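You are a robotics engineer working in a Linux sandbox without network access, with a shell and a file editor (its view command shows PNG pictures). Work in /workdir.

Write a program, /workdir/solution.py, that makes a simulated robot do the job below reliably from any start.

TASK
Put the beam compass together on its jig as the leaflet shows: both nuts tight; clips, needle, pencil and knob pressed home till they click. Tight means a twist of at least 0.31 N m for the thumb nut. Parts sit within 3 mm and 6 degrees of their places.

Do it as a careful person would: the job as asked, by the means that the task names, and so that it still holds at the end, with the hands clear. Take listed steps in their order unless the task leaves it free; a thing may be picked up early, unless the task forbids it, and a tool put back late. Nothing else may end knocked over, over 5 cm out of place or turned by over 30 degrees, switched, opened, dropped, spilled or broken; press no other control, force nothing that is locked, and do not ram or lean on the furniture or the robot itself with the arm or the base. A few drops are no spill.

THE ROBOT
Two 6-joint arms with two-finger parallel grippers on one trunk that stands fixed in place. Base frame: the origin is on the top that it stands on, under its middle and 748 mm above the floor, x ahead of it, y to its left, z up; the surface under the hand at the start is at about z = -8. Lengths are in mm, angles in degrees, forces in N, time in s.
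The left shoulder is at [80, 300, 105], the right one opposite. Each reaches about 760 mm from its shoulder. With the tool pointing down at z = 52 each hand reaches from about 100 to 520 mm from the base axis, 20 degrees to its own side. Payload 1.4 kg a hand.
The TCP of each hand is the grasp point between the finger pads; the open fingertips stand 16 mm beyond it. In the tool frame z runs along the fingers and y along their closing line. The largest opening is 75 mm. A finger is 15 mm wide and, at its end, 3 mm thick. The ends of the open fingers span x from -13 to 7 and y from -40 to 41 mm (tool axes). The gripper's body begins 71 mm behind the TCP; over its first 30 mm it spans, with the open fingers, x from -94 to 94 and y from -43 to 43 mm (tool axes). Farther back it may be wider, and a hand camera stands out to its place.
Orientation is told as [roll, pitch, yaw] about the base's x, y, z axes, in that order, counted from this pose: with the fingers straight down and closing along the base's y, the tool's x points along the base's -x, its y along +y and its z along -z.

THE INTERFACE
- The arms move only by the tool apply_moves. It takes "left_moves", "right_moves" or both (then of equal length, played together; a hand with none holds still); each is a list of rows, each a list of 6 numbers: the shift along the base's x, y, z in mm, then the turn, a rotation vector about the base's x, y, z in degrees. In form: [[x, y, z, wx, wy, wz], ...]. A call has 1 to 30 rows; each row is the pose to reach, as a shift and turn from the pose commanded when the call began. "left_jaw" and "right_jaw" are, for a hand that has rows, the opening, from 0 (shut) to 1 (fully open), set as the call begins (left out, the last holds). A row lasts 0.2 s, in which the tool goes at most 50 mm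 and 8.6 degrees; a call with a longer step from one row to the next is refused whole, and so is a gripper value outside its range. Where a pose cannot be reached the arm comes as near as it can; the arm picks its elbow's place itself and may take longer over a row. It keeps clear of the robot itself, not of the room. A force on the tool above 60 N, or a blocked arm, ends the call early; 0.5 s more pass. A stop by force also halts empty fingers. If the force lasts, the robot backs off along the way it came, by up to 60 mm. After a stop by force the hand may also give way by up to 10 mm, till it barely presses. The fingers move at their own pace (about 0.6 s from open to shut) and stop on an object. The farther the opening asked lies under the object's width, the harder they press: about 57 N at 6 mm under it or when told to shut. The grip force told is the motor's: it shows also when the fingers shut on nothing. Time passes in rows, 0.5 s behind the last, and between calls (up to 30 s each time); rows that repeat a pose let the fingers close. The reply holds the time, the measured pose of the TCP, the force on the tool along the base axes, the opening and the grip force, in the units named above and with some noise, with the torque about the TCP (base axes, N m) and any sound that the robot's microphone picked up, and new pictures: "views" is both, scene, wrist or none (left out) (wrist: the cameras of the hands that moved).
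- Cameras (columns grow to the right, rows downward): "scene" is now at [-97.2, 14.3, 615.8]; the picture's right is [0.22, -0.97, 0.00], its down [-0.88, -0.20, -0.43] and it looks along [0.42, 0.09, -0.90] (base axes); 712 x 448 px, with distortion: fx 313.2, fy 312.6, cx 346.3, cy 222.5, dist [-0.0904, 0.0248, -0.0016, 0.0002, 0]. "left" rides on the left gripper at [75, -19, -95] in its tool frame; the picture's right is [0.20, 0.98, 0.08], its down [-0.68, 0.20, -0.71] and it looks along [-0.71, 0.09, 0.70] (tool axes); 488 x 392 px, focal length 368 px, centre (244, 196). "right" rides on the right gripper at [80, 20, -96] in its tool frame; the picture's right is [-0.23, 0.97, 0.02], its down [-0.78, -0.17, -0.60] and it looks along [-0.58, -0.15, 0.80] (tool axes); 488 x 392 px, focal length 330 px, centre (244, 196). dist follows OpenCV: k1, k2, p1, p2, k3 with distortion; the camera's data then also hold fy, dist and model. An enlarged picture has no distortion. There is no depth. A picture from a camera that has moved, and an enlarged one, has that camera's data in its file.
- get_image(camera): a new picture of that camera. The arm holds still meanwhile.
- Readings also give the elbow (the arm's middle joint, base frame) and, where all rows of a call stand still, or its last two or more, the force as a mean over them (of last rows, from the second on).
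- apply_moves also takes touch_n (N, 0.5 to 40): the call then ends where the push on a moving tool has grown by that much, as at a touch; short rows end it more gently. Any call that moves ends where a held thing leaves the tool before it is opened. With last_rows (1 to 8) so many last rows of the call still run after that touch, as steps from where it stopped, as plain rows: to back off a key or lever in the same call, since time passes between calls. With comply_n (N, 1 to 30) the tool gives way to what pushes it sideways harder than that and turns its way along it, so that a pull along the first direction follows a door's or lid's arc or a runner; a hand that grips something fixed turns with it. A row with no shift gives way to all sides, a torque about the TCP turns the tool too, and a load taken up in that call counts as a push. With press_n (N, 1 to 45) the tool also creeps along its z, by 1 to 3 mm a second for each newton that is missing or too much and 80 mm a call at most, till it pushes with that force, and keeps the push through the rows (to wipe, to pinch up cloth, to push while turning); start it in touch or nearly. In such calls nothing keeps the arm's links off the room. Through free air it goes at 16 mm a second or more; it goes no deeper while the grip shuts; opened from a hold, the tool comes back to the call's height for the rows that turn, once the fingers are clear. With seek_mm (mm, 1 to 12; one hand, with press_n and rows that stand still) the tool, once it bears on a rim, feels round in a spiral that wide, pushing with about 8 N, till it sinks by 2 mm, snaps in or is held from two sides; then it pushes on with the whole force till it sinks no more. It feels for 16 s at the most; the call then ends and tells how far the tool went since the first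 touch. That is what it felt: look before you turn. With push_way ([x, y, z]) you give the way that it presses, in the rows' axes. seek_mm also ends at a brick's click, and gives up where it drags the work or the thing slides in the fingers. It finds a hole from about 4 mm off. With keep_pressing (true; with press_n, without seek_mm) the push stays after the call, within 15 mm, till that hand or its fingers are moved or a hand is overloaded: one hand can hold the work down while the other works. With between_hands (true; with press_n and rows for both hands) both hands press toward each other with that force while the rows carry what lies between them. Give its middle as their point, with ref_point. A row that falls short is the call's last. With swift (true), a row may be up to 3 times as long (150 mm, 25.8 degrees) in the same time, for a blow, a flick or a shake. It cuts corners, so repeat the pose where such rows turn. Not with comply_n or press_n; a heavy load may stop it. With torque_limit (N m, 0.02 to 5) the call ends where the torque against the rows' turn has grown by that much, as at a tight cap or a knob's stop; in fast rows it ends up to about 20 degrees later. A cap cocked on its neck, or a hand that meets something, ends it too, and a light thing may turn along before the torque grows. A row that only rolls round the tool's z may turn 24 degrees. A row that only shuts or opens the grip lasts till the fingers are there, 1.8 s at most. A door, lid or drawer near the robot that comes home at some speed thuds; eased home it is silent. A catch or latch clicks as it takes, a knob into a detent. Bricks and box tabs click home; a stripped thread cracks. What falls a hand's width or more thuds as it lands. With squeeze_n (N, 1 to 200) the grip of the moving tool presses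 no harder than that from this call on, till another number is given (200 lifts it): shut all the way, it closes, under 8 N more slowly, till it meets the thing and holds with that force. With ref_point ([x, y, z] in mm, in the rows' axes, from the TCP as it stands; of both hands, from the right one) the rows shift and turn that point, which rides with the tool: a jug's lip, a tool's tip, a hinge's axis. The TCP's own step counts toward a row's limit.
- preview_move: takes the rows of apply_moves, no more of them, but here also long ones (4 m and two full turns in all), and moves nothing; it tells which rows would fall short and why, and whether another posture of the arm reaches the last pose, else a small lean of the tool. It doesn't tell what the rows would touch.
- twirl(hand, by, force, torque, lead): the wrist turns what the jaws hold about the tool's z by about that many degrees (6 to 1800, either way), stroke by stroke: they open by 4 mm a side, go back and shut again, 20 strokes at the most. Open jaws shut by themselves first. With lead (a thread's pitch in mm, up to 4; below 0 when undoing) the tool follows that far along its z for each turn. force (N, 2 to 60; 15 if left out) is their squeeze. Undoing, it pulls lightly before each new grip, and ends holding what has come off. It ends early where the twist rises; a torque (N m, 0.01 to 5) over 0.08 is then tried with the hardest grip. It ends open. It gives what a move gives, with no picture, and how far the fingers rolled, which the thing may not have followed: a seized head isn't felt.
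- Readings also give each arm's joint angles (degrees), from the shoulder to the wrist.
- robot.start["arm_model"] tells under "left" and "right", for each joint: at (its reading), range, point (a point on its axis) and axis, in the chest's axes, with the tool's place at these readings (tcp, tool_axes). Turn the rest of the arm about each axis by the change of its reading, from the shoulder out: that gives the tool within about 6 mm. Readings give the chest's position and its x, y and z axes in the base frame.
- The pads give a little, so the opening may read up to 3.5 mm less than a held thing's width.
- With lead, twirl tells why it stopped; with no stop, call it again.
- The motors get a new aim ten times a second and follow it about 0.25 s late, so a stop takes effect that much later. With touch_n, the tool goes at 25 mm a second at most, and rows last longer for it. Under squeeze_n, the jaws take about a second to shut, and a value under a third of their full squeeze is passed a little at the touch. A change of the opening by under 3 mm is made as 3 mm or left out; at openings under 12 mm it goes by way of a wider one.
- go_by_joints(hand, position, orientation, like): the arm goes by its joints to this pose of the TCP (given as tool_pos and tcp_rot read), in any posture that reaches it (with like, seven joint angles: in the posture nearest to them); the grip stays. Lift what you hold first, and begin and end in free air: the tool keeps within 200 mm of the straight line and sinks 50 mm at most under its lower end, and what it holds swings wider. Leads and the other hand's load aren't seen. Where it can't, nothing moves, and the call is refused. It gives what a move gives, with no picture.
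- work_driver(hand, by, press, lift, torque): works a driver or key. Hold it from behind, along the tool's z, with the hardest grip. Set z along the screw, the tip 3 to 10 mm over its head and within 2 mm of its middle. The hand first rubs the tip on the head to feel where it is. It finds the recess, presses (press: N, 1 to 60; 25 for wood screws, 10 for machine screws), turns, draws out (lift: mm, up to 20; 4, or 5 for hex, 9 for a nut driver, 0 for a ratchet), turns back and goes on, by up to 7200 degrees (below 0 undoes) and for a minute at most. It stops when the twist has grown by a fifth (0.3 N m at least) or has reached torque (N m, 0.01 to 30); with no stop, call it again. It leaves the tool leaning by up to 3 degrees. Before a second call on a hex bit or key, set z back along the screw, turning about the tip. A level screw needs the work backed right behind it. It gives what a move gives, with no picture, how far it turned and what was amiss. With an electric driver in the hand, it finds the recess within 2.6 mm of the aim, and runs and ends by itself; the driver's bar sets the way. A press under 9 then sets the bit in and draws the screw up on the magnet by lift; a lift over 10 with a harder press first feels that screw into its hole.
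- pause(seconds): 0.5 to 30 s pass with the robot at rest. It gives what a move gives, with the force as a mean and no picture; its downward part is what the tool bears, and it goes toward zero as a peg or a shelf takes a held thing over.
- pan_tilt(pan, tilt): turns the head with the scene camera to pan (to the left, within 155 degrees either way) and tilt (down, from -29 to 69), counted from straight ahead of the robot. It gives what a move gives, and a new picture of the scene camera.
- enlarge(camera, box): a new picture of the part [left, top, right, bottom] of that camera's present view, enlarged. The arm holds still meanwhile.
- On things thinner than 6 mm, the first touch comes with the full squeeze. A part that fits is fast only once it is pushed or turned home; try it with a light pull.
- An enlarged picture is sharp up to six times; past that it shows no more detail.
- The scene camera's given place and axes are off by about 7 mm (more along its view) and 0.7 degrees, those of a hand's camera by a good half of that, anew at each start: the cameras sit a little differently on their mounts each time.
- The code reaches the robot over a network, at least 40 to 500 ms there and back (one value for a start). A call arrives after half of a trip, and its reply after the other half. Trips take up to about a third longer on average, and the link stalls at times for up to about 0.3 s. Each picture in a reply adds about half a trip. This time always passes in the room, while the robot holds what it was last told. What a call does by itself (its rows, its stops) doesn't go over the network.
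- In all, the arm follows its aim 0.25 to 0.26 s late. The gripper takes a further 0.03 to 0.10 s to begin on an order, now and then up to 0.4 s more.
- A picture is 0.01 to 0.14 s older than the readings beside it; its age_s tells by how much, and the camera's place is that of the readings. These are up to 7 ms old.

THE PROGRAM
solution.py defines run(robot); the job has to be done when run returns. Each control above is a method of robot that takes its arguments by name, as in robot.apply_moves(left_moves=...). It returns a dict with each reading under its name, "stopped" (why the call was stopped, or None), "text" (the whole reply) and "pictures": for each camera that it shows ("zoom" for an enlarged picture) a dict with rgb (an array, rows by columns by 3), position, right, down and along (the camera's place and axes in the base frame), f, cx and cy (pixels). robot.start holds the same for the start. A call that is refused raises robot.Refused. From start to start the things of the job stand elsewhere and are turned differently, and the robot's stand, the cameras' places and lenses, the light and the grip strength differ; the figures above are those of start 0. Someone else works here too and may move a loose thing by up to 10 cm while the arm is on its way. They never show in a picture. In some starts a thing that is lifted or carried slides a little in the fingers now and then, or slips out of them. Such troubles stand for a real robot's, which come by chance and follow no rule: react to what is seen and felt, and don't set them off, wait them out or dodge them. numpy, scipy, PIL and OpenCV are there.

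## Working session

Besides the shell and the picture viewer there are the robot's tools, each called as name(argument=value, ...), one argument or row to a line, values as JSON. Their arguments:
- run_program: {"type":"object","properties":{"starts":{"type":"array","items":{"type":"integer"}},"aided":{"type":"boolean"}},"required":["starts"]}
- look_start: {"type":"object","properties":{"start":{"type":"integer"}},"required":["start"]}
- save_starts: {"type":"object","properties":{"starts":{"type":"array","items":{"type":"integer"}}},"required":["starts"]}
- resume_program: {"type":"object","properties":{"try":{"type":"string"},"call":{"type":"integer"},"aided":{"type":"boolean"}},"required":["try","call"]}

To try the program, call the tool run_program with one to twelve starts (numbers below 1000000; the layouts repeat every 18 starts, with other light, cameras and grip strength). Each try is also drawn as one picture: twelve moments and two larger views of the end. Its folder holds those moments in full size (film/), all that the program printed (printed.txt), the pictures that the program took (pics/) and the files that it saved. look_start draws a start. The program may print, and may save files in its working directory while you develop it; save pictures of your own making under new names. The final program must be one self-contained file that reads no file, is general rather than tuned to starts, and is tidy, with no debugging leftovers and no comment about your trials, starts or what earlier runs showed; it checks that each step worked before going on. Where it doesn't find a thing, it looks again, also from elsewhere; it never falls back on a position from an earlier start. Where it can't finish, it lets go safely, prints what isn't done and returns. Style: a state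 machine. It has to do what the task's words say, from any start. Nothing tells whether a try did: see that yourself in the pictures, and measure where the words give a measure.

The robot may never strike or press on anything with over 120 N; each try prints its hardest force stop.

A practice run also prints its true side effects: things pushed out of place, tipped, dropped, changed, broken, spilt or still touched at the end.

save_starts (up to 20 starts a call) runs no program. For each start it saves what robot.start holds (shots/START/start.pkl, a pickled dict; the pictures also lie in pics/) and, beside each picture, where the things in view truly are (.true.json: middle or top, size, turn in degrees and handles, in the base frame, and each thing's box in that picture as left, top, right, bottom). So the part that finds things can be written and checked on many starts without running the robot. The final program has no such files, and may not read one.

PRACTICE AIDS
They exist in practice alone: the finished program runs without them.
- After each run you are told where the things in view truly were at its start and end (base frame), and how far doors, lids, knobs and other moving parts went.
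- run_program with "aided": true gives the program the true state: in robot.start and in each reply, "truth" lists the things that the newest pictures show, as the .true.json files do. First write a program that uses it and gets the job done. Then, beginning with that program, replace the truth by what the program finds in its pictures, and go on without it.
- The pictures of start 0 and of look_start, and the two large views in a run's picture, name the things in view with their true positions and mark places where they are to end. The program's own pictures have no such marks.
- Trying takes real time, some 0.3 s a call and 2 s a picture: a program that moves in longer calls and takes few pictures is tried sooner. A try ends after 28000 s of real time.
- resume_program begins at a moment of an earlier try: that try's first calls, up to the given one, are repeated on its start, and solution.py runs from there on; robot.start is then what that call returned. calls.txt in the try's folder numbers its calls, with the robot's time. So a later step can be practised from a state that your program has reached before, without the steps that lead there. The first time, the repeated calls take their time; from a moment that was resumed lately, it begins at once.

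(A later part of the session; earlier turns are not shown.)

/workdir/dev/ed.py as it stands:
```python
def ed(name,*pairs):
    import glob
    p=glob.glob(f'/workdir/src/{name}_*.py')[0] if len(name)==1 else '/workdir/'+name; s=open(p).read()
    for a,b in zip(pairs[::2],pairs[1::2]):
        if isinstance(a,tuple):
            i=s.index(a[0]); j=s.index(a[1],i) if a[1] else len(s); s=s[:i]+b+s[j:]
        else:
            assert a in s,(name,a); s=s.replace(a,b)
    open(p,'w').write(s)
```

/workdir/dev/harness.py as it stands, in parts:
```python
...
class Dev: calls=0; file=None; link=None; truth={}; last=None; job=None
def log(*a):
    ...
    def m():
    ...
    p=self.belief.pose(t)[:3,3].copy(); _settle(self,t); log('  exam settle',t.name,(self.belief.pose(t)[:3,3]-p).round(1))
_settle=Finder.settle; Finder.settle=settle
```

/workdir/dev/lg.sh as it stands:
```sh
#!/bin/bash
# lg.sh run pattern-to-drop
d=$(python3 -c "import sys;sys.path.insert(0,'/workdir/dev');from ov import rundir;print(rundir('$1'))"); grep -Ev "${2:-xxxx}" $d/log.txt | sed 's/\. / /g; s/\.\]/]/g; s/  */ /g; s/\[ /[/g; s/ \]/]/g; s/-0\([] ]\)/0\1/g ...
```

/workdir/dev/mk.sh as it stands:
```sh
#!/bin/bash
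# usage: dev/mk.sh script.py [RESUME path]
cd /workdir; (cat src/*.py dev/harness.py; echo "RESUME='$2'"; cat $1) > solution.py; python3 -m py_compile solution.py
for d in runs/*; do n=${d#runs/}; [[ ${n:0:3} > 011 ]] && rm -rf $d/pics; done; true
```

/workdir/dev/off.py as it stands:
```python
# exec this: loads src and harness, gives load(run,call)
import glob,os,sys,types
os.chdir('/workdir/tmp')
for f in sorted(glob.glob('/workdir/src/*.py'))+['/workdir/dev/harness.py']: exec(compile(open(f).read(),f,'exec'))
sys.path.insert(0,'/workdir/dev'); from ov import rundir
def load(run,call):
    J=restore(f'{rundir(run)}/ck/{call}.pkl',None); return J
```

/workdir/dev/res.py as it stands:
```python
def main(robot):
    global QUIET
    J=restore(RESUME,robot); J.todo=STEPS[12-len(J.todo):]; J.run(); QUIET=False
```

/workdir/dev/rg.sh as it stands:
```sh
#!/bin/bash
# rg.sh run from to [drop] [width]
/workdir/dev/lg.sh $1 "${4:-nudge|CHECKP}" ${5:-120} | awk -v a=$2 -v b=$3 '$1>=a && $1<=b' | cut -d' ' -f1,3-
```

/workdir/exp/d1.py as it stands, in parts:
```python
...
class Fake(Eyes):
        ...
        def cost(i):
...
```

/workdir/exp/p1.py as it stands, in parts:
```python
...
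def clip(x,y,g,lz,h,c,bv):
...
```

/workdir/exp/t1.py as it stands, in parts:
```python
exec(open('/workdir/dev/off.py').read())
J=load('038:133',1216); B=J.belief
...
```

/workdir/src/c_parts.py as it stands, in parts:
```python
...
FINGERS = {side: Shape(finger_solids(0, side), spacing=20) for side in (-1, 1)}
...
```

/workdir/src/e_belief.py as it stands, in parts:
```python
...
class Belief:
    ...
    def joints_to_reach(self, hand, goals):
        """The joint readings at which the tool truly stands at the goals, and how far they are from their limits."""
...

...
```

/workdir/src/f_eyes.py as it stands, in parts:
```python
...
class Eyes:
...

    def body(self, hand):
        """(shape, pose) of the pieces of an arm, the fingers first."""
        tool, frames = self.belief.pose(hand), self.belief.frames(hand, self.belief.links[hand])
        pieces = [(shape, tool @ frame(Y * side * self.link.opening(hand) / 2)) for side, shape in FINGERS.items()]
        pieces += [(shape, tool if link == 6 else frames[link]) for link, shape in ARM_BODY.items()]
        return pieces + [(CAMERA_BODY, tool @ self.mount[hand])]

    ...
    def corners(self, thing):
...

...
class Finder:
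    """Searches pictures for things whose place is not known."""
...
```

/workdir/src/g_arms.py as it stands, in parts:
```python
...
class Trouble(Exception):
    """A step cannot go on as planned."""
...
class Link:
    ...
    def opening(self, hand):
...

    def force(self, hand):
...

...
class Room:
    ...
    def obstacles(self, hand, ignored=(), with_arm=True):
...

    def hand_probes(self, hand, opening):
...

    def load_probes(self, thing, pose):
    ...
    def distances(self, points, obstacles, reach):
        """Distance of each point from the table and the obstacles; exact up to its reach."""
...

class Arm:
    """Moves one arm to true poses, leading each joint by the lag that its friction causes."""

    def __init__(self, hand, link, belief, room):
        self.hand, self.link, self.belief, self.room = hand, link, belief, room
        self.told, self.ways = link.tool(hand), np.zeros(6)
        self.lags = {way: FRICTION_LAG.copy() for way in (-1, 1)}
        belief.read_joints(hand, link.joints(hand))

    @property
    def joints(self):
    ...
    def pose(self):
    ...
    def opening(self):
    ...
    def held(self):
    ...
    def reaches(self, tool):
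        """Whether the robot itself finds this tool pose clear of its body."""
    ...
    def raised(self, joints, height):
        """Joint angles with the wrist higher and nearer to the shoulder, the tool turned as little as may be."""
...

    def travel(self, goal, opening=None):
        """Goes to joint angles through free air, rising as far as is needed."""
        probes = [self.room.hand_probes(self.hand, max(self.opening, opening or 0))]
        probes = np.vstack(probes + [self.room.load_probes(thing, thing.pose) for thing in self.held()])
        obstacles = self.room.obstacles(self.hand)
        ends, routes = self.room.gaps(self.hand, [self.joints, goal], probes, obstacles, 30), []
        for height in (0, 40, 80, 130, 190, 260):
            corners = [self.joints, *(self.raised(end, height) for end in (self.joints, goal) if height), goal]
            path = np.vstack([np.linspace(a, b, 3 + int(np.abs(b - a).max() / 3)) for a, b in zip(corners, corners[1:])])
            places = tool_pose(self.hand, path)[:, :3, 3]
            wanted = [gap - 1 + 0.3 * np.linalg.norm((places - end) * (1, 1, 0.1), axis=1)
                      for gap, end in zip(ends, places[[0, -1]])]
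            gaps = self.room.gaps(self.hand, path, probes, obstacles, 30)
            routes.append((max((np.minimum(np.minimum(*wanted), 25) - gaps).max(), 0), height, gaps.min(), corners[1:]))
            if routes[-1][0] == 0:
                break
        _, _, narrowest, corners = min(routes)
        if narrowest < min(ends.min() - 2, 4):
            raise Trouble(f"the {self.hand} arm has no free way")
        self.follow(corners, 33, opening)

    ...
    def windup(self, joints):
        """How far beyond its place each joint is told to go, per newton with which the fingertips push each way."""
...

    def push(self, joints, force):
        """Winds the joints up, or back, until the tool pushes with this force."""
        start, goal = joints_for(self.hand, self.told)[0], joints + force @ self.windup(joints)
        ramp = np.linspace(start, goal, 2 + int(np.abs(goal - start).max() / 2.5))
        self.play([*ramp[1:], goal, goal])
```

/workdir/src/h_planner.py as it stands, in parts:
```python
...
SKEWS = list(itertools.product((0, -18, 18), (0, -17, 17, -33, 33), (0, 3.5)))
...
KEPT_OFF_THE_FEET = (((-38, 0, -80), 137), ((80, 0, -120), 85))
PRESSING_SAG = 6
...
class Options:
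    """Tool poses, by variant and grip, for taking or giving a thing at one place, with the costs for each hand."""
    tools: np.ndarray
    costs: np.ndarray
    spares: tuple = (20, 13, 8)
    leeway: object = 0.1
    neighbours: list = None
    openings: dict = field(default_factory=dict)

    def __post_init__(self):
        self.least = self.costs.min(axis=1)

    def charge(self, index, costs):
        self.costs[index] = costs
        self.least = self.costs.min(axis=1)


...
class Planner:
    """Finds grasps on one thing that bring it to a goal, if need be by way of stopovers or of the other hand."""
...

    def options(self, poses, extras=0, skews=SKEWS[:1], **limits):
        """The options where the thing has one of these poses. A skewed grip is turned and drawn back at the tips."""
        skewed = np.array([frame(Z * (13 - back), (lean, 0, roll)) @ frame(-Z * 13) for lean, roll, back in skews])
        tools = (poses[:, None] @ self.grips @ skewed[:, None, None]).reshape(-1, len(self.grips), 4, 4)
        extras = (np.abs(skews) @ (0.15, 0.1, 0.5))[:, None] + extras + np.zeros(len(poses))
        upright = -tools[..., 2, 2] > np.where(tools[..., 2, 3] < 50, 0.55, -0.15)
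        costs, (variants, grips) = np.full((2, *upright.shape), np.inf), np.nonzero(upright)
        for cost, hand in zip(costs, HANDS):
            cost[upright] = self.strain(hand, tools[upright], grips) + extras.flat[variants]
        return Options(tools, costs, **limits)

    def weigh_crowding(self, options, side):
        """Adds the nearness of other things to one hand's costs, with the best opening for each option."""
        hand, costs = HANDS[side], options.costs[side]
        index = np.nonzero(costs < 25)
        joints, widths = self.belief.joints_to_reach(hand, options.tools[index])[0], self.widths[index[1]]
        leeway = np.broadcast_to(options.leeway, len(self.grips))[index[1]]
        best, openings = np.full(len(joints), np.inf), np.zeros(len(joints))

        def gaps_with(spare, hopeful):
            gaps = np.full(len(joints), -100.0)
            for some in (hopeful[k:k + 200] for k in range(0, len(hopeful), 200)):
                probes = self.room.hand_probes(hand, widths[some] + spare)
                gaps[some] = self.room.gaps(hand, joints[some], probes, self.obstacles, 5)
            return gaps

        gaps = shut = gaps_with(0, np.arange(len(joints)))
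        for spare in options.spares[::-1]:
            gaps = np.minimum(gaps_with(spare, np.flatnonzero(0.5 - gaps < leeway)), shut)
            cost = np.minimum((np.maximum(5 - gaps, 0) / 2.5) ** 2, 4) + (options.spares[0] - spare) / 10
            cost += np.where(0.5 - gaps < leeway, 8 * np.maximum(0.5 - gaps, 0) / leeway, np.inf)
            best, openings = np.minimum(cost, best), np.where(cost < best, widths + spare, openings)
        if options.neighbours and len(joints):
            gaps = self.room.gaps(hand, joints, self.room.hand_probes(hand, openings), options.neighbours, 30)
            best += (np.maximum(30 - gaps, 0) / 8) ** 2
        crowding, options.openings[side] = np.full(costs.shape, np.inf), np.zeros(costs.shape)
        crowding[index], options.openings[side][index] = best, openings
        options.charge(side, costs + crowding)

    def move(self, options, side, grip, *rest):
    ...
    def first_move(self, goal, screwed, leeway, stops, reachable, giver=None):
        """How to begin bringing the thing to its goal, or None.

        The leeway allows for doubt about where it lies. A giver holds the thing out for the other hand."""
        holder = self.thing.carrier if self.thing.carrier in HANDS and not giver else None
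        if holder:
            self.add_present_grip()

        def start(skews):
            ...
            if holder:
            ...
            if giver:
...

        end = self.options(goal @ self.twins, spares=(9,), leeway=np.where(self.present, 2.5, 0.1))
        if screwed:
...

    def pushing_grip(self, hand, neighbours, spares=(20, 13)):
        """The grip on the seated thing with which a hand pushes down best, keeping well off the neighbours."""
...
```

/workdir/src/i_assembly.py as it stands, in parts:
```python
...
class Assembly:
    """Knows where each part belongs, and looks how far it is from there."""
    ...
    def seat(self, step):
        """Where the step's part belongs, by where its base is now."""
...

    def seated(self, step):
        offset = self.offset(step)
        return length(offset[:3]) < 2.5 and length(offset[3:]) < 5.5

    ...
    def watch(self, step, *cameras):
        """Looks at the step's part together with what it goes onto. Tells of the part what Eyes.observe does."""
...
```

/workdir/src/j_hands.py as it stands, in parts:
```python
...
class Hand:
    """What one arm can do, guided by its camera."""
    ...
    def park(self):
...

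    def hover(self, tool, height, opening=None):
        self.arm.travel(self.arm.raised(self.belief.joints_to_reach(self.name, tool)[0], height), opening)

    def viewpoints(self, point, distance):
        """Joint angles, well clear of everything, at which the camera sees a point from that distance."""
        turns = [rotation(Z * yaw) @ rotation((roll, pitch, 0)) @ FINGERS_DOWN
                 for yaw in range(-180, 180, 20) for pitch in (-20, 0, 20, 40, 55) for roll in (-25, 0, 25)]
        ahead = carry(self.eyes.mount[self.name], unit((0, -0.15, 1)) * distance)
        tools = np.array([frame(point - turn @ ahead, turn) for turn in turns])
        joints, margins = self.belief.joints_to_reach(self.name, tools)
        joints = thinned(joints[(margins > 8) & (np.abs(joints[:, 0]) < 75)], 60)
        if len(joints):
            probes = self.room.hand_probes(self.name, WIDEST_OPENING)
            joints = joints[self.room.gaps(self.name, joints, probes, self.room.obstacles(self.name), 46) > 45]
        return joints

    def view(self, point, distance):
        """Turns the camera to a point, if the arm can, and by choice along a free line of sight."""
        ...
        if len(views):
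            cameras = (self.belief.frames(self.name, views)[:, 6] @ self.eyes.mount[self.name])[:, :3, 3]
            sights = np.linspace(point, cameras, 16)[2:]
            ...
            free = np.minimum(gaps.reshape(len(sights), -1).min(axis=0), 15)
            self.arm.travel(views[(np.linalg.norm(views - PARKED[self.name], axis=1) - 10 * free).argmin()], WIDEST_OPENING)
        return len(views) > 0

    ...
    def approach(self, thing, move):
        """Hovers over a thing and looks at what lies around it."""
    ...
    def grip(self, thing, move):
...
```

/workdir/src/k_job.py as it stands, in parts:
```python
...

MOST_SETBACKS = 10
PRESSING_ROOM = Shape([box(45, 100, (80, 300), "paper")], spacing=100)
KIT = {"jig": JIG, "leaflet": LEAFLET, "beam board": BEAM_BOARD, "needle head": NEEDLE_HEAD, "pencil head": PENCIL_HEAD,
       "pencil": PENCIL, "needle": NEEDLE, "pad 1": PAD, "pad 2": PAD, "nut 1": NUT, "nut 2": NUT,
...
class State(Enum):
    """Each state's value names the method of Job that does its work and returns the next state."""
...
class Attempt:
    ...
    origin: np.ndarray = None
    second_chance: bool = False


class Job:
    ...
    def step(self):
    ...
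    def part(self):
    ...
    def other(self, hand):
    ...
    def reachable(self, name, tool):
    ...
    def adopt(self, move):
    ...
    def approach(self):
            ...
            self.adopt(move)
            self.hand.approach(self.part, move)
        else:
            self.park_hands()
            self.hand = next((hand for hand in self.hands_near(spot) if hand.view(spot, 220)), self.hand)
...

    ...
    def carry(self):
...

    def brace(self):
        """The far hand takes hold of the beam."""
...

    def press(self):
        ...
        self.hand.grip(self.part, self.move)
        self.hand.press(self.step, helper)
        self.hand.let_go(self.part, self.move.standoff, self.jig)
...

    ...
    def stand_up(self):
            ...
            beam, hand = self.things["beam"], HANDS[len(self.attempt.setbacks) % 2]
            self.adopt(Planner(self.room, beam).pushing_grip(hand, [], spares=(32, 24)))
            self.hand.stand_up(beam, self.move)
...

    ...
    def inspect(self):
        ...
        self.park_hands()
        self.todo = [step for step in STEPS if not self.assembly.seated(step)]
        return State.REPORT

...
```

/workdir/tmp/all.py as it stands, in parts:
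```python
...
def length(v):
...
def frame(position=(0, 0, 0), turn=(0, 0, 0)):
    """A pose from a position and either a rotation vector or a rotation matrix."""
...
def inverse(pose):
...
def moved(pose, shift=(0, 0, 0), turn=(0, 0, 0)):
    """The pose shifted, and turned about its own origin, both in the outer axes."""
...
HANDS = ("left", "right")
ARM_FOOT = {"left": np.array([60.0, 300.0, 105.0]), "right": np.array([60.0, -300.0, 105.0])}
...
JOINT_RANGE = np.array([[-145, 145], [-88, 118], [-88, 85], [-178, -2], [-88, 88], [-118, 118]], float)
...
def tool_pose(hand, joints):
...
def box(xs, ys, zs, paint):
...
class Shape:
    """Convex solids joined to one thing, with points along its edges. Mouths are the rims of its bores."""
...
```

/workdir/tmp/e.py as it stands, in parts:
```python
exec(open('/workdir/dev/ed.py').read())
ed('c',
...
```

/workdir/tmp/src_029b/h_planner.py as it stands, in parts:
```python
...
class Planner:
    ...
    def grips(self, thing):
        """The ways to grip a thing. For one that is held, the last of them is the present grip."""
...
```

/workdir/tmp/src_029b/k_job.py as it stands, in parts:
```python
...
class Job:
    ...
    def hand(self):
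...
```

```bash
cd /workdir && python3 - <<'E'
exec(open('/workdir/dev/ed.py').read())
ed('f',('''    def body(self, hand):''','''        pieces += [(shape, tool if'''),
'''    def body(self, hand, joints=None):
        """(shape, pose) of the pieces of an arm, the fingers first, as it stands or at other joint angles."""
        frames = self.belief.frames(hand, self.belief.links[hand] if joints is None else joints)
        tool = frames[6]
        pieces = [(shape, tool @ frame(Y * side * self.link.opening(hand) / 2)) for side, shape in FINGERS.items()]
''','''tool if link == 6 else frames[link])''','''frames[link])''')
E
cat > exp/pr.py <<'E'
exec(open('/workdir/dev/off.py').read())
for a in sys.argv[1:]:
    r,c=a.split('@'); J=load(r,int(c)); B=J.belief; st=J.step; pr=st.presser; he=HANDS[pr=='left']
    jig=B.pose(J.jig); print(a,st.part,pr,'jig',jig[:3,3].round(),'x',jig[:3,0].round(2),'part',B.pose(J.part)[:3,3].round())
    P=Planner(J.room,J.part); P.pose=moved(P.pose,-Z*PRESSING_SAG); o=P.options(P.pose@P.twins,spares=(20,13)); s=HANDS.index(pr); P.weigh_crowding(o,s)
    C=o.costs[s]; idx=np.dstack(np.unravel_index(np.argsort(C,axis=None),C.shape))[0]; seen=[]
    for v,g in idx:
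        if not np.isfinite(C[v,g]) or len(seen)>=10: break
        T=o.tools[v,g]; q=B.joints_to_reach(pr,T)[0]
        if any(np.abs(q-x).max()<20 for x in seen): continue
        seen.append(q); arm=J.hands[pr].arm; w=q+(-30*Z)@arm.windup(q)
        nb=[(sh,p,1) for qq in (q,w,arm.raised(q,60)) for sh,p in J.eyes.body(pr,qq)]
        try: m=Planner(J.room,J.things['beam']).pushing_grip(he,nb); H=B.pose(J.things['beam'])@m.tool; t=f"{m.cost:.1f} x {carry(inverse(jig),H[:3,3])[0]:.0f} z_in_jig {(jig[:3,:3].T@H[:3,2]).round(1)} x_in_jig {(jig[:3,:3].T@H[:3,0]).round(1)}"
        except Trouble: t='none'
        W=tool_pose(pr,w); rooms=[length((carry(W,p)-ARM_FOOT[pr])[:2])-rr for p,rr in KEPT_OFF_THE_FEET]
        print(f' {C[v,g]:.1f} z {(jig[:3,:3].T@T[:3,2]).round(1)} x {(jig[:3,:3].T@T[:3,0]).round(1)} wind {(w-q).round()} room {np.round(rooms)} helper {t}')
E
ls runs/038_start133/ck | sort -n | awk '$1+0>1190 && $1+0<1230' | xargs; python3 exp/pr.py 038:133@1196
```

```text
1196.pkl 1216.pkl
038:133@1196 pencil right jig [ 338. -122.   -7.] x [ 0.22 -0.97  0.  ] part [ 326. -198.   18.]
 2.7 z [-0.   0.5 -0.9] x [ 0.  -0.9 -0.5] wind [ 0.  6.  7. 17.  2. -0.] room [66.  3.] helper 14.7 x -23 z_in_jig [ 0.5  0.  -0.9] x_in_jig [-0.9  0.  -0.5]
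 8.3 z [-0.4  0.6 -0.7] x [ 0.4 -0.6 -0.7] wind [ 0.  6.  8. 26. -7.  0.] room [ 21. -29.] helper 12.0 x -23 z_in_jig [ 0.5  0.  -0.9] x_in_jig [-0.9  0.  -0.5]
 8.6 z [-0.   0.8 -0.6] x [-0.  -0.6 -0.8] wind [ 0.  6.  9. 33.  4. -0.] room [-14. -67.] helper 12.7 x -23 z_in_jig [ 0.5  0.  -0.9] x_in_jig [-0.9  0.  -0.5]
 8.8 z [ 0.5  0.5 -0.7] x [0.5 0.5 0.7] wind [ 0.  5.  5.  2. 31.  0.] room [ 64. 163.] helper 39.3 x -4 z_in_jig [ 0.4  0.  -0.9] x_in_jig [-0.9  0.  -0.4]
 8.8 z [ 0.4  0.6 -0.7] x [0.4 0.6 0.7] wind [ 0.  5.  7. 15. 28.  0.] room [  8. 146.] helper 25.2 x -23 z_in_jig [ 0.5  0.  -0.9] x_in_jig [-0.9  0.  -0.5]
 9.1 z [ 0.4  0.6 -0.7] x [-0.4 -0.6 -0.7] wind [ 0.  5.  8. 18. 13. -0.] room [47. 37.] helper 30.3 x -23 z_in_jig [ 0.5  0.  -0.9] x_in_jig [-0.9  0.  -0.5]
 11.2 z [ 0.2  0.8 -0.5] x [-0.1 -0.5 -0.9] wind [ 0.  5.  9. 31. 11. -0.] room [ -6. -47.] helper 17.7 x -23 z_in_jig [ 0.5  0.  -0.9] x_in_jig [-0.9  0.  -0.5]
 13.4 z [-0.2  0.9 -0.4] x [ 0.1 -0.4 -0.9] wind [ 0.  6. 10. 42. -3.  0.] room [-47. -50.] helper 7.3 x -23 z_in_jig [ 0.5  0.  -0.9] x_in_jig [-0.9  0.  -0.5]
 15.9 z [-0.5  0.8 -0.4] x [ 0.2 -0.3 -0.9] wind [ 0.  5.  9. 35. -9.  0.] room [-17. -76.] helper 3.6 x -23 z_in_jig [ 0.5  0.  -0.9] x_in_jig [-0.9  0.  -0.5]
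 17.6 z [ 0.2  0.9 -0.3] x [-0.1 -0.3 -1. ] wind [ 0.  5.  9. 34.  9. -0.] room [-12. -76.] helper 14.6 x -23 z_in_jig [ 0.5  0.  -0.9] x_in_jig [-0.9  0.  -0.5]
```

```bash
cd /workdir && for r in runs/03[058]*; do grep -A400 "CHECKPOINT brace \(pencil\|knob\|needle\)" $r/log.txt | awk -v r=${r#runs/} '/CHECKPOINT brace/{b=$1; s=$5; n=0; on=1} on&&/ PLAN /{n++; o=o" "$5" "$8" "$12; if(n==2){print r,b,s,o; o=""; on=0}} on&&/TROUBLE/{print r,b,s,o,$0; o="";on=0}'; done | sort -k3,3 -s | cut -c1-150
```

```text
030_start3 1515 knob  right 5.8 38/0 left 1.1 23/0
030_start4 1190 knob  right 7.4 38/0 left 1.0 23/0
035_start11 1383 knob  right 5.9 23/0 left 1.9 30/0
035_start13 1125 knob  right 10.6 30/0 left 3.2 30/0
038_start128 1210 knob  right 11.6 30/0 left 2.1 22/0
038_start130 1311 knob  right 11.3 30/0 left 2.5 30/0
038_start132 1501 knob  right 12.2 24/0 left 4.9 45/0
030_start3 1321 needle  right 5.0 38/0 left 4.8 37/0
030_start4 1003 needle  right 5.9 30/0 left 3.2 30/0
030_start6 1091 needle  right 4.1 30/0 1152 1638s TROUBLE press the needle did not click
030_start6 1249 needle  right 4.5 37/0 1290 1809s TROUBLE press the left arm did not get there: out of reach
030_start6 1340 needle  right 3.8 30/0 1361 1926s TROUBLE press the needle is not where it should be
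030_start6 1420 needle  right 4.7 37/0 1481 2095s TROUBLE press the needle did not click
035_start11 1196 needle  right 4.2 38/0 left 3.2 30/0
035_start13 939 needle  right 5.9 38/0 left 7.0 30/0
038_start128 1027 needle  right 7.3 38/0 left 3.6 30/0
038_start130 1126 needle  right 7.4 38/0 left 3.5 30/0
038_start132 1256 needle  right 4.8 38/0 left 6.1 30/0
038_start133 1104 needle  right 9.9 38/0 left 2.7 30/0
038_start134 1014 needle  right 9.7 23/0 left 2.8 30/0
030_start3 1407 pencil  left 6.5 37/0 right 4.3 37/0
030_start4 1091 pencil  left 6.9 38/0 right 4.8 38/0
035_start11 1286 pencil  left 6.6 38/0 right 2.0 23/0
035_start13 1028 pencil  left 8.2 38/0 right 2.5 30/0
038_start128 1122 pencil  left 9.5 38/0 right 2.7 30/0
038_start130 1218 pencil  left 15.5 30/0 right 5.3 38/0
038_start132 1392 pencil  left 8.5 39/0 right 2.7 33/0
038_start133 1196 pencil  left 17.2 30/0 1236 1696s TROUBLE press the right arm did not get there: out of reach
038_start133 1281 pencil  left 16.8 30/0 1300 1759s TROUBLE press the right arm has no free way
038_start133 1361 pencil  left 17.0 30/0 1372 1815s TROUBLE press the right arm has no free way
038_start133 1442 pencil  left 17.4 30/0 1459 1891s TROUBLE press the right arm has no free way
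038_start133 1480 pencil  left 17.4 30/0 1497 1935s TROUBLE press the right arm has no free way
038_start133 1517 pencil  left 17.5 30/0 1534 1976s TROUBLE press the right arm has no free way
038_start134 1122 pencil  left 8.4 37/0 right 5.4 30/0
```

```bash
cd /workdir && python3 - <<'E'
exec(open('/workdir/dev/ed.py').read())
ed('g',
'''

class Arm:''','''
    def sight(self, hand, joints, points, obstacles):
        """How far, up to 15 mm, the camera's line of sight to a point keeps clear at each row of joint angles."""
        cameras = (self.belief.frames(hand, np.atleast_2d(joints))[:, 6] @ self.eyes.mount[hand])[:, :3, 3]
        lines = np.linspace(points, cameras, 24)[3:]
        return np.minimum(self.distances(lines.reshape(-1, 3), obstacles, 15).reshape(len(lines), -1).min(axis=0), 15)


class Arm:''',
('''    def travel(self, goal''','''        for height in (0, 40'''),
'''    def gaps(self, joints, opening):
        """The narrowest gap, up to 30 mm, that the arm and its load have at each row of joint angles."""
        probes = [self.room.hand_probes(self.hand, max(self.opening, opening or 0))]
        probes = np.vstack(probes + [self.room.load_probes(thing, thing.pose) for thing in self.held()])
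        return self.room.gaps(self.hand, joints, probes, self.room.obstacles(self.hand), 30)

    def travel(self, goal, opening=None):
        """Goes to joint angles through free air, rising as far as is needed."""
        ends, routes = self.gaps([self.joints, goal], opening), []
''',
'gaps = self.room.gaps(self.hand, path, probes, obstacles, 30)','gaps = self.gaps(path, opening)',
'if narrowest < min(ends.min() - 2, 4):','if narrowest < min(ends[0] - 2, max(ends[1] - 2, -2), 4):',
'''    def push(self, joints, force):''','''    def pushing(self, tool, force):
        """Joint angles over a tool pose, at it, and as they are told while it pushes down with a force."""
        joints = self.belief.joints_to_reach(self.hand, tool)[0]
        return self.raised(joints, 50), joints, joints - force * self.windup(joints)[2]

    def push(self, joints, force):''')
ed('j',
('''    def hover(self''','''    def viewpoints'''),
'''    def hover(self, tool, height, opening=None):
        """Goes to a place over a tool pose, higher than asked if there is no room."""
        joints = self.belief.joints_to_reach(self.name, tool)[0]
        places = [self.arm.raised(joints, height + more) for more in (0, 25, 50, 80)]
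        self.arm.travel(places[np.minimum(self.arm.gaps(places, opening), 4).argmax()], opening)

    def sees(self, thing):
        middle = self.eyes.corners(thing).mean(axis=0)
        return self.room.sight(self.name, self.arm.joints, middle, self.room.obstacles(self.name, [thing]))[0] > 0

''',
('''            cameras = (self.belief.frames''','''            self.arm.travel(views'''),
'''            free = self.room.sight(self.name, views, point, self.room.obstacles(self.name))
''')
ed('h',
'''    def options(self, poses, extras=0, skews=SKEWS[:1], **limits):''','''    def options(self, poses, extras=0, skews=SKEWS[:1], leeway=0.1, **limits):''',
'return Options(tools, costs, **limits)','return Options(tools, costs, np.maximum(leeway, 3.5 * self.present), **limits)',
'''    spares: tuple = (20, 13, 8)
    leeway: object = 0.1
''','''    leeway: np.ndarray
    spares: tuple = (20, 13, 8)
''',
'''        leeway = np.broadcast_to(options.leeway, len(self.grips))[index[1]]
        best, openings = np.full(len(joints), np.inf), np.zeros(len(joints))

        def gaps_with(spare, hopeful):''','''        leeway, best, openings = options.leeway[index[1]], np.full(len(joints), np.inf), np.zeros(len(joints))

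        def gaps_with(spare, hopeful, back=0):''',
'''widths[some] + spare)
''','''widths[some] + spare) - (0, 0, back, 0)
''',
'''            best, openings = np.minimum(cost, best)''','''            deep = np.flatnonzero((gaps < -1.5) & (cost < best))
            cost[deep[gaps_with(spare, deep, 15)[deep] < -1.5]] = np.inf
            best, openings = np.minimum(cost, best)''',
'''        """Adds the nearness of other things to one hand's costs, with the best opening for each option."""''',
'''        """Adds the nearness of other things to one hand's costs, with the best opening for each option.

        A wide leeway holds only for the end of the way in."""''',
'''        if options.neighbours and len(joints):
            gaps = self.room.gaps(hand, joints, self.room.hand_probes(hand, openings), options.neighbours, 30)
            best += (np.maximum(30 - gaps, 0) / 8) ** 2
''','''        if len(joints):
            best += 5 * (self.room.sight(hand, joints, options.tools[index][:, :3] @ (0, 0, 12, 1), self.obstacles) < 0)
        if options.neighbours and len(joints):
            gaps = self.room.gaps(hand, joints, self.room.hand_probes(hand, openings), options.neighbours, 26)
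            best += (np.maximum(26 - gaps, 0) / 8) ** 2
''',
', spares=(9,), leeway=np.where(self.present, 2.5, 0.1))',', spares=(9,))',
('''    def pushing_grip(self''',None),
'''    def pushing_grips(self, hand, neighbours=(), spares=(20, 13)):
        """Clearly different grips on the seated thing, the best for pushing down first, well off the neighbours."""
        self.pose = moved(self.belief.pose(self.thing), -Z * PRESSING_SAG)
        options, side = self.options(self.pose @ self.twins, spares=spares, neighbours=neighbours), HANDS.index(hand)
        self.weigh_crowding(options, side)
        moves = []
        while len(moves) < 6 and options.least[side].min() < np.inf:
            moves.append(self.move(options, side, options.least[side].argmin(), options.least[side].min()))
            alike = np.sum(options.tools[..., :3, :3] * (self.pose @ moves[-1].tool)[:3, :3], axis=(2, 3)) > 2.88
            options.charge((side, alike), np.inf)
        if not moves:
            raise Trouble(f"the {hand} hand finds no grip on the {self.thing.name}")
        return moves
''')
ed('k',
'''PRESSING_ROOM = Shape([box(45, 100, (80, 300), "paper")], spacing=100)
''','',
'''    second_chance: bool = False
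''','''    second_chance: bool = False
    pressing: Move = None
''',
'''            self.hand.approach(self.part, move)
        else:
''','''            self.hand.approach(self.part, move)
        if not (move and self.hand.sees(self.part)):
''',
('''    def brace(self):''','''        self.hand.press(self.step, helper)'''),
'''    def can_push(self, thing, move, force):
        told = self.hands[move.hand].arm.pushing(self.belief.pose(thing) @ move.tool, force)[-1]
        return self.reachable(move.hand, self.belief.frames(move.hand, np.clip(told, *JOINT_RANGE.T))[6])

    def brace(self):
        """The far hand takes hold of the beam, in a way that leaves the near one room to press."""
        presser, beam, pairs = self.hands[self.step.presser], self.things["beam"], []
        for pressing in Planner(self.room, self.part, 0, self.attempt.shunned).pushing_grips(presser.name):
            postures = presser.arm.pushing(self.belief.pose(self.part) @ pressing.tool, 25)
            bodies = [(shape, pose, 1) for joints in postures for shape, pose in self.eyes.body(presser.name, joints)]
            planner = Planner(self.room, beam, 0, self.attempt.shunned)
            pairs.append((pressing, planner.pushing_grips(self.other(presser).name, bodies)[0]))
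        pairs.sort(key=lambda pair: pair[0].cost + pair[1].cost)
        strong = (pair for pair in pairs[:3] if self.can_push(self.part, pair[0], 27) and self.can_push(beam, pair[1], 22))
        self.attempt.pressing, bracing = next(strong, pairs[0])
        presser.park()
        self.upright = False
        self.adopt(bracing)
        self.hand.grip(beam, self.move)
        return State.PRESS

    def press(self):
        helper = self.hand
        self.adopt(self.attempt.pressing)
        self.hand.grip(self.part, self.move)
''',
'pushing_grip(hand, [], spares=(32, 24)))','pushing_grips(hand, spares=(32, 24))[0])',
'if not self.assembly.seated(step)]','if not self.assembly.seated(step, 2)]')
ed('i','''    def seated(self, step):
        offset = self.offset(step)
        return length(offset[:3]) < 2.5 and length(offset[3:]) < 5.5''','''    def seated(self, step, slack=1):
        offset = self.offset(step) / slack
        return length(offset[:3]) < 2.5 and length(offset[3:]) < 5.5''')
ed('dev/harness.py','''_settle=Finder.settle;''','''def watch(self,step,*c):
    r=_watch(self,step,*c)
    if sys._getframe(1).f_code.co_name=='tipped': log(' tipped',self.offset(step).round(1))
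    return r
_watch=Assembly.watch; Assembly.watch=watch
_settle=Finder.settle;''')
E
cat > exp/br.py <<'E'
exec(open('/workdir/dev/off.py').read())
class Stop(Exception): pass
def stop(*a): raise Stop
Hand.grip=stop; Hand.park=lambda s:None; checkpoint=lambda *a:None
for a in sys.argv[1:]:
    r,c=a.split('@'); J=load(r,int(c)); J.reachable=lambda *a:True; t=time.time(); B=J.belief; jig=B.pose(J.jig)
    try: J.brace()
    except Stop: pass
    o=[]
    for m,th in((J.attempt.pressing,J.part),(J.move,J.things['beam'])):
        T=B.pose(th)@m.tool; o.append(f'{m.hand} {m.cost:.1f} at {carry(inverse(jig),carry(T,16*Z))[0]:.0f} z {(jig[:3,:3].T@T[:3,2]).round(1)} x {(jig[:3,:3].T@T[:3,0]).round(1)}')
    print(a,J.step.part,*o,f'{time.time()-t:.1f}s')
E
python3 exp/br.py 038:133@1196 038:133@1104 038:130@1218 038:130@1311 038:128@1122 038:128@1027 038:132@1501 038:134@1122 038:127@750 & python3 exp/pl.py 0 1 2 3 4 5 6 7; wait
```

```text
038:133@1196 pencil right 2.7 at 71 z [-0.   0.5 -0.9] x [ 0.  -0.9 -0.5] left 16.5 at -15 z [ 0.5  0.  -0.9] x [-0.9  0.  -0.5] 1.6s
038:133@1104 needle left 5.1 at -70 z [-0.   0.7 -0.7] x [0.  0.7 0.7] right 1.1 at 1 z [-0.  0. -1.] x [-1.  0.  0.] 7.2s
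038:130@1218 pencil right 6.2 at 71 z [-0.2  0.7 -0.7] x [ 0.2 -0.7 -0.7] left 12.6 at -16 z [ 0.5  0.  -0.9] x [-0.9  0.  -0.5] 1.9s
038:130@1311 knob left 0.8 at -72 z [-0.1  0.3 -1. ] x [ 0.2 -0.9 -0.3] right 24.6 at 15 z [-0.5  0.  -0.9] x [ 0.9  0.  -0.5] 1.6s
038:128@1122 pencil right 2.4 at 75 z [ 0.   0.4 -0.9] x [0.  0.9 0.4] left 12.6 at -16 z [ 0.5  0.  -0.9] x [-0.9  0.  -0.5] 1.6s
038:128@1027 needle left 3.4 at -75 z [-0.2  0.6 -0.8] x [-0.2  0.8  0.6] right 10.6 at 15 z [-0.6  0.  -0.8] x [ 0.8  0.  -0.6] 1.0s
038:132@1501 knob left 1.3 at -79 z [-0.1  0.2 -1. ] x [ 0.7 -0.7 -0.2] right 18.4 at 17 z [-0.4  0.  -0.9] x [ 0.9  0.  -0.4] 2.5s
038:134@1122 pencil right 6.6 at 77 z [-0.2  0.7 -0.7] x [ 0.2 -0.7 -0.7] left 10.7 at -17 z [ 0.5  0.  -0.9] x [-0.9  0.  -0.5] 1.0s
038:127@750 clip 1 left 5.2 at -113 z [ 0.2  0.  -1. ] x [-1.  -0.  -0.2] right 9.3 at 15 z [-0.6  0.  -0.8] x [ 0.8  0.  -0.6] 0.8s
0 n0L p1L b9R-8/-8>L15/15 p5L p5L n2L n3L c35R-15/-15>R-38/37>L-7/-8 c21R-31/60 n5L p3R k14R-14/67 34s
1 n2L p2L b2L p5L p5L n2L n2L c17R-40/38>L0/0 c16R-30/60 n3L p3L k15L-20/67 19s
2 n1L p3L b2R p5L p7L n2L n6L c33R24/-53>L23/23 c19R32/-45>R15/15 n5R p5R k13R28/-52 31s
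3 n0L p2L b26R5/45>L47/15 p5L p6L n2L n5L c29L43/-45>L-15/-15 c21R31/-45>R15/15 n5R p3R k15L20/-60 26s
4 n0L p1L b7R p5L p5L n2L n3L c26L39/-38>L15/15 c18R32/-45>R15/15 n5R p3R k10R33/-45 26s
5 n1L p2L b8R p5L p6L n2L n3L c!NONE c17R29/-45>R15/15 n7R p4R k11R29/-60 21s
6 n0L p2L b7R p5L p5L n2L n3L c18R29/-45>L30/30 c21R13/15>R-38/52 n6L p10L-38/-37 k13R36/-52 21s
7 n1L p7L>R0/0 b2R p5R p7R n2R n3R c24R7/8>L-45/45 c25R-5/-7>L30/-45>R15/15 n4R p4R k13R26/-60 27s
```

```bash
cd /workdir && python3 - <<'E'
exec(open('/workdir/dev/ed.py').read())
ed('g','cameras, 24)[3:]','cameras, 24)[5:]',
('''    def pushing(self''','''    def push(self'''),
'''    def can_push(self, tool, force):
        """Whether the robot lets the joints be wound up so far that the tool pushes down with this force."""
        joints = self.belief.joints_to_reach(self.hand, tool)[0]
        return self.reaches(self.belief.frames(self.hand, np.clip(joints - force * self.windup(joints)[2], *JOINT_RANGE.T))[6])

''')
ed('k','''MOST_SETBACKS = 10
''','''MOST_SETBACKS = 10
PRESSING_ROOM = Shape([box(45, 100, (80, 300), "paper")], spacing=100)
''','''    pressing: Move = None
''','',
('''    def can_push(self''','''        self.hand.grip(self.part, self.move)
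        self.hand.press'''),
'''    def brace(self):
        """The far hand takes hold of the beam."""
        presser, beam = self.hands[self.step.presser], self.things["beam"]
        presser.park()
        self.upright = False
        kept_free = PRESSING_ROOM, self.assembly.seat(self.step) @ frame(Z * self.part.kind.grips[0][0][2]), 1
        self.adopt(Planner(self.room, beam).pushing_grips(self.other(presser).name, [kept_free])[0])
        self.hand.grip(beam, self.move)
        return State.PRESS

    def press(self):
        helper, arm = self.hand, self.other(self.hand).arm
        neighbours = [(shape, pose, 1) for shape, pose in self.eyes.body(helper.name)]
        moves = Planner(self.room, self.part, 0, self.attempt.shunned).pushing_grips(arm.hand, neighbours)
        self.adopt(next((move for force in (36, 26) for move in moves if move.cost < moves[0].cost + 400 / force - 7
                         and arm.can_push(self.belief.pose(self.part) @ move.tool, force)), moves[0]))
''')
ed('k','''for force in (36, 26) for move in moves if move.cost < moves[0].cost + 400 / force - 7
''','''for force, extra in ((36, 3), (26, 12)) for move in moves if move.cost < moves[0].cost + extra
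''')
ed('f','''    def body(self, hand, joints=None):
        """(shape, pose) of the pieces of an arm, the fingers first, as it stands or at other joint angles."""
        frames = self.belief.frames(hand, self.belief.links[hand] if joints is None else joints)
        tool = frames[6]
''','''    def body(self, hand):
        """(shape, pose) of the pieces of an arm, the fingers first."""
        tool, frames = self.belief.pose(hand), self.belief.frames(hand, self.belief.links[hand])
''')
ed('h','options.neighbours, 26)','options.neighbours, 28)','(np.maximum(26 - gaps, 0) / 8) ** 2','(np.maximum(28 - gaps, 0) / 14) ** 3')
E
dev/mk.sh dev/res.py /workdir/runs/038_start133/ck/1196.pkl
```

```text
(no output)
```

resume_program(
  try="038_start133",
  call=1196,
  aided=true,
)

```text
start 133: the program ran to its end; ended at 2371 s after 614 calls; force stops 0; side effects: none; picture: runs/039_start133/film.png
truly, at the start (base frame, mm): needle head middle [402.0, 92.0, 21.0], turned -32.0 degrees; pencil head middle [331.0, 249.0, 30.0], turned 162.0 degrees; compass beam middle [447.0, -411.0, 19.0], turned 7.0 degrees; pressure pad middle [270.0, 178.0, 15.0], turned -64.0 degrees; pressure pad middle [302.0, 110.0, 15.0], turned -64.0 degrees; thumb nut middle [230.0, 123.0, 11.0], turned 1.0 degrees; end clip middle [362.0, -316.0, 10.0], turned -129.0 degrees; thumb nut middle [341.0, 108.0, 11.0], turned 62.0 degrees; end clip middle [457.0, -251.0, 2.0], turned 172.0 degrees; compass needle middle [326.0, -322.0, 58.0], turned 63.0 degrees; holder pencil middle [331.0, -383.0, 63.0], turned -83.0 degrees; wooden knob middle [377.0, -275.0, 6.0], turned 140.0 degrees; beam board middle [442.0, -366.0, 26.0], turned -83.0 degrees; flag middle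 [298.0, 414.0, 14.0], its own corners [[287.0, 334.0, 0.0], [236.0, 421.0, -4.0], [226.0, 486.0, -4.0], [399.0, 403.0, -3.0]], 36% lying open; head board middle [292.0, 147.0, 3.0], turned -64.0 degrees; compass jig middle [323.0, -125.0, 37.0], turned -77.0 degrees
truly, at the end (base frame, mm): needle head middle [309.0, -55.0, 74.0], turned -77.0 degrees; pencil head middle [341.0, -194.0, 74.0], turned -77.0 degrees; compass beam middle [338.0, -122.0, 77.0], turned 103.0 degrees; pressure pad middle [322.0, -52.0, 88.0], turned -79.0 degrees; thumb nut middle [354.0, -191.0, 98.0], turned 129.0 degrees; end clip middle [314.0, -19.0, 80.0], turned 103.0 degrees; thumb nut middle [322.0, -53.0, 98.0], turned -108.0 degrees; end clip middle [362.0, -225.0, 80.0], turned 102.0 degrees; compass needle middle [294.0, -59.0, 71.0], turned 130.0 degrees; holder pencil middle [326.0, -197.0, 75.0], turned -67.0 degrees; wooden knob middle [294.0, -59.0, 125.0], turned -121.0 degrees; flag middle [298.0, 414.0, 14.0], its own corners [[287.0, 334.0, 0.0], [236.0, 421.0, -4.0], [226.0, 486.0, -4.0], [399.0, 403.0, -3.0]], 36% lying open; beam board middle [441.0, -366.0, 26.0], turned -83.0 degrees; compass jig middle [323.0, -125.0, 37.0], turned -77.0 degrees; head board middle [292.0, 148.0, 3.0], turned -64.0 degrees
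truly, parts that move: light switch rocker turns from -7 (shut) to 7 (open) degrees: 7 at the start, 7 to 7 on the way, 7 at the end
APPROACH: the knob is not where it was
APPROACH: the knob is not where it was
APPROACH: the knob is not where it was
APPROACH: the knob is not where it was
APPROACH: the knob is not where it was
LOCATE: the knob was not found
The compass is assembled.
```

```bash
cd /workdir && dev/lg.sh 039:133 'see|nudge|photo|miss|CHECKP|push|dip| wind|torque grew' 150 | awk '!/exam/ || $6>0.5' | head -70
```

```text
1203 1660s aim 1 0.7
1209 1666s aim 3 1.0
1210 1667s PLAN pencil left insert cost 16.1 open 26 lean 30/0 cpu 0.8
1211 1667s preview right hand would fall short: row 8 (row 8: the arm would meet the robot's body; short by 52.0 mm and 0.0 degrees; no clear posture 
1212 1667s preview right hand would fall short: row 7, 8 (row 7: the arm would meet the robot's body; short by 46.0 mm and 7.0 degrees; no clear postu
1219 1675s aim 1 0.7
1235 1691s aim 8 1.3
1260 1720s CALL apply_moves {'swift': False} heard: snap
1266 1733s PLAN pencil right insert cost 12.4 open 31 lean 30/0 cpu 1.7
1268 1733s VERIFY pencil [0 0.6 0 0 0.1 0]
1272 1746s tipped [-0.2 -0.6 1.3 0.1 -0.3 0]
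1273 1746s tipped [-0.1 0.3 0 0.4 0 0]
1283 1758s exam right knob 0.57 [371 -282 11] up [0.1 1 -0.1]
1283 1758s TROUBLE approach the knob is not where it was
1317 1790s exam left knob 0.53 [383 -411 9] up [-0.4 0.9 0]
1329 1812s exam right knob 0.51 [310 -30 29] up [0.3 1 0]
1335 1822s exam left knob 0.56 [428 -357 12] up [0.2 -0.2 -1]
1337 1822s exam left knob 0.57 [428 -360 11] up [0.2 -0.2 -1]
1343 1838s exam left knob 0.77 [392 -495 7] up [-0.3 0.9 0]
1353 1856s TROUBLE approach the knob is not where it was
1378 1866s exam scene knob 0.57 [358 -270 26] up [0 0.6 0.8]
1437 1945s exam left knob 0.56 [397 -506 5] up [-0.1 1 0.1]
1440 1945s exam left knob 0.62 [385 -439 8] up [0.4 0.9 0.1]
1441 1945s exam left knob 0.64 [401 -516 2] up [0 1 0]
1452 1968s TROUBLE approach the knob is not where it was
1477 1984s exam scene knob 0.72 [315 -261 9] up [0 0.9 0.5]
1489 2016s TROUBLE approach the knob is not where it was
1548 2061s exam left knob 0.59 [361 -399 17] up [0 1 0]
1558 2084s TROUBLE approach the knob is not where it was
1580 2097s exam scene knob 0.51 [273 -5 15] up [0 1 0]
1642 2185s TROUBLE locate the knob was not found
1666 2188s exam scene knob 0.55 [320 6 36] up [-0.1 1 0.1]
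1688 2205s exam right knob 0.72 [376 -274 5] up [0.3 1 -0.1]
1699 2223s exam right knob 0.85 [377 -276 5] up [0.5 0.8 0.2]
1699 2223s exam settle knob [0 0 0]
1699 2223s PLAN knob right insert cost 19.1 open 43 lean 16/68 cpu 7.9
1703 2223s PLAN knob right insert cost 14.5 open 31 lean 34/45 cpu 5.2
1709 2237s aim 1 0.8
1711 2240s aim 1 0.5
1715 2244s PLAN knob right insert cost 4.5 open 0 lean 34/45 cpu 0.2
1727 2259s aim 3 0.7
1731 2264s INSERT knob [0.1 0.7 2.4 -0.6 -3.7 0]
1735 2271s PLACE knob [0.3 -0.4 3.5 -0.2 0.1 0]
1737 2271s VERIFY knob [0.1 -0.2 2 0.4 0.1 0]
1744 2286s aim 1 0.2
1746 2289s aim 1 0.5
1747 2290s PLAN knob right insert cost 10.0 open 26 lean 8/0 cpu 0.6
1755 2303s aim 1 0.6
1757 2306s aim 1 0.5
1768 2320s CALL apply_moves {'swift': False} heard: snap
1774 2331s PLAN knob left insert cost 3.7 open 43 lean 30/0 cpu 0.9
1776 2331s VERIFY knob [0.5 0.3 -0.1 -0.1 -0.6 0]
1777 2337s CALL apply_moves {'swift': False} the left forearm leant on something, up to 5 N
1780 2347s tipped [0.1 0.7 -0.2 -0.2 -0.2 0]
1782 2350s tipped [0 0.2 0.1 0.4 0.1 0]
1810 2371s FINAL needle head [-0.1 0.7 0.6 0.6 -0.5 -0.1]
1810 2371s FINAL pencil head [0.4 0.7 0.4 0.5 -0.7 -0.4]
1810 2371s FINAL beam [0.4 0.5 0.4 1 0 0]
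1810 2371s FINAL pad 1 [-0.4 0.5 0.1 0.5 -0.2 -1.7]
1810 2371s FINAL pad 2 [0.4 0 0.3 0.3 -0.2 -0.8]
1810 2371s FINAL nut 1 [0.3 0.2 -0.3 0.2 -0.1 0]
1810 2371s FINAL nut 2 [0.3 0.2 -0.3 0.6 0.5 0]
1810 2371s FINAL clip 1 [-0.8 0.4 0.1 0.7 2.7 2]
1810 2371s FINAL clip 2 [0.3 0.2 0.1 0.7 0.1 -1.2]
1810 2371s FINAL needle [0.1 -0.2 -0.2 0 0 0]
1810 2371s FINAL pencil [0.2 -0.2 0.1 -0.1 0 0]
1810 2371s FINAL knob [-0.2 0.3 0.5 0.3 -0.1 0]
1810 2371s END cpu 131
```

```bash
cd /workdir && ls runs/039_start133/ runs/039_start133/pics | head -20; ls runs/039_start133/ov | awk '$1+0>1270 && $1+0<1350' | xargs; dev/rg.sh 039:133 1274 1284 'nudge|CHECKP' 150; dev/rg.sh 039:133 1774 1780 'nudge' 150; grep -n "^ *128[0-9]\|^ *8[0-9] " runs/039_start133/calls.txt | head
```

```text
runs/039_start133/:
calls.txt
ck
film
film.png
lags.txt
log.txt
ov
pics
printed.txt
solution.py

runs/039_start133/pics:
1263_zoom.json
1263_zoom.png
1267_zoom.json
1267_zoom.png
1268_zoom.json
1268_zoom.png
1270_zoom.json
1272.jpg 1273.jpg 1274.jpg 1275.jpg 1282.jpg 1289.jpg 1290.jpg 1291.jpg 1343.jpg
1274 see scene jig True [0.77 e0.84 b0.90 c0.79 sh0.64 su1] d 0.0mm 0.0deg
1275 see scene knob True [0.51 e0.57 b0.60 c0.76 sh0.71 su4] [0.66 e0.73 b0.76 c0.83 sh0.71 su6] d 5.1mm 6.6deg
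1282 see right jig True [0.81 e0.82 b0.82 c1.00 sh0.29 su4] d 0.5mm 0.2deg
1282 see right beam board True [0.91 e0.91 b0.91 c1.00 sh0.36 su2] d 1.9mm 0.1deg
1282 see right pencil head True [0.75 e0.77 b0.77 c0.97 sh0.38 su3] d 0.2mm 0.1deg
1282 see right clip 2 True [0.80 e0.83 b0.83 c1.00 sh0.57 su8] d 0.5mm 1.5deg
1282 see right beam True [0.70 e0.80 b0.83 c0.70 sh0.07 su1] d 0.1mm 0.0deg
1283 exam right knob 0.57 [371 -282 11] up [0.1 1 -0.1]
1283 TROUBLE approach the knob is not where it was
1774 PLAN knob left insert cost 3.7 open 43 lean 30/0 cpu 0.9
1775 see left jig True [0.87 e0.91 b0.93 c0.91 sh0.09 su2] d 0.9mm 0.1deg
1775 see left needle None d 0.0mm 0.0deg
1775 see left knob True [0.80 e0.80 b0.80 c1.00 sh1.00 su2] d 0.7mm 0.6deg
1776 see scene jig None d 0.0mm 0.0deg
1776 see scene needle None d 0.0mm 0.0deg
1776 see scene knob None d 0.0mm 0.0deg
1776 VERIFY knob [0.5 0.3 -0.1 -0.1 -0.6 0]
1776 CHECKPOINT choose_step cpu 128
1777 CALL apply_moves {'swift': False} the left forearm leant on something, up to 5 N
1780 see scene jig True [0.80 e0.86 b0.89 c0.82 sh0.22 su0] d 0.2mm 0.0deg
1780 see scene needle head True [0.68 e0.75 b0.85 c0.78 sh0.35 su2] d 0.2mm 0.6deg
1780 see scene nut 1 True [0.81 e0.84 b0.88 c0.91 sh0.52 su0] d 0.5mm 0.6deg
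1780 tipped [0.1 0.7 -0.2 -0.2 -0.2 0]
80:80 82.0 s enlarge
81:81 82.9 s enlarge
82:82 83.7 s enlarge
83:83 84.5 s enlarge
84:84 85.2 s enlarge
85:85 86.0 s enlarge
86:86 88.6 s pan_tilt
87:87 88.7 s enlarge
88:88 93.8 s apply_moves
89:89 93.8 s get_image
```

```bash
cd /workdir && ls runs/039_start133/pics | grep png | head -400 | tr '\n' ' ' | cut -c1-600; python3 - <<'E'
import cv2,numpy as np,os,glob
R='/workdir/runs/039_start133/'
fs=[R+'ov/1275.jpg',R+'ov/1282.jpg',R+'pics/1283_zoom.png',R+'ov/1343.jpg',R+'ov/1688.jpg',R+'ov/1699.jpg',R+'ov/1776.jpg']
o=[]
for f in fs:
    im=cv2.imread(f)
    if im is None: continue
    im=cv2.resize(im,(400,300)); cv2.putText(im,os.path.basename(f),(3,15),0,0.5,(0,255,255)); o.append(im)
while len(o)%4: o.append(o[0]*0)
cv2.imwrite('/workdir/tmp/a.png',np.vstack([np.hstack(o[i:i+4]) for i in range(0,len(o),4)]))
E
```

```text
1263_zoom.png 1267_zoom.png 1268_zoom.png 1270_zoom.png 1272_zoom.png 1275_zoom.png 1277_zoom.png 1284_zoom.png 1285_zoom.png 1287_zoom.png 1289_zoom.png 1291_zoom.png 1293_zoom.png 1295_zoom.png 1297_zoom.png 1299_zoom.png 1301_zoom.png 1303_zoom.png 1335_zoom.png 1336_zoom.png 1340_zoom.png 1341_zoom.png 1342_zoom.png 1343_zoom.png 1351_zoom.png 1352_zoom.png 1358_zoom.png 1359_zoom.png 1360_zoom.png 1361_zoom.png 1362_zoom.png 1363_zoom.png 1364_zoom.png 1365_zoom.png 1366_zoom.png 1367_zoom.png 1368_zoom.png 1369_zoom.png 1370_zoom.png 1371_zoom.png 1372_zoom.png 1373_zoom.png 1374_zoom.pn[ WARN:0@0.015] global loadsave.cpp:275 findDecoder imread_('/workdir/runs/039_start133/pics/1283_zoom.png'): can't open/read file: check file path/integrity
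[ WARN:0@0.017] global loadsave.cpp:275 findDecoder imread_('/workdir/runs/039_start133/ov/1688.jpg'): can't open/read file: check file path/integrity
```

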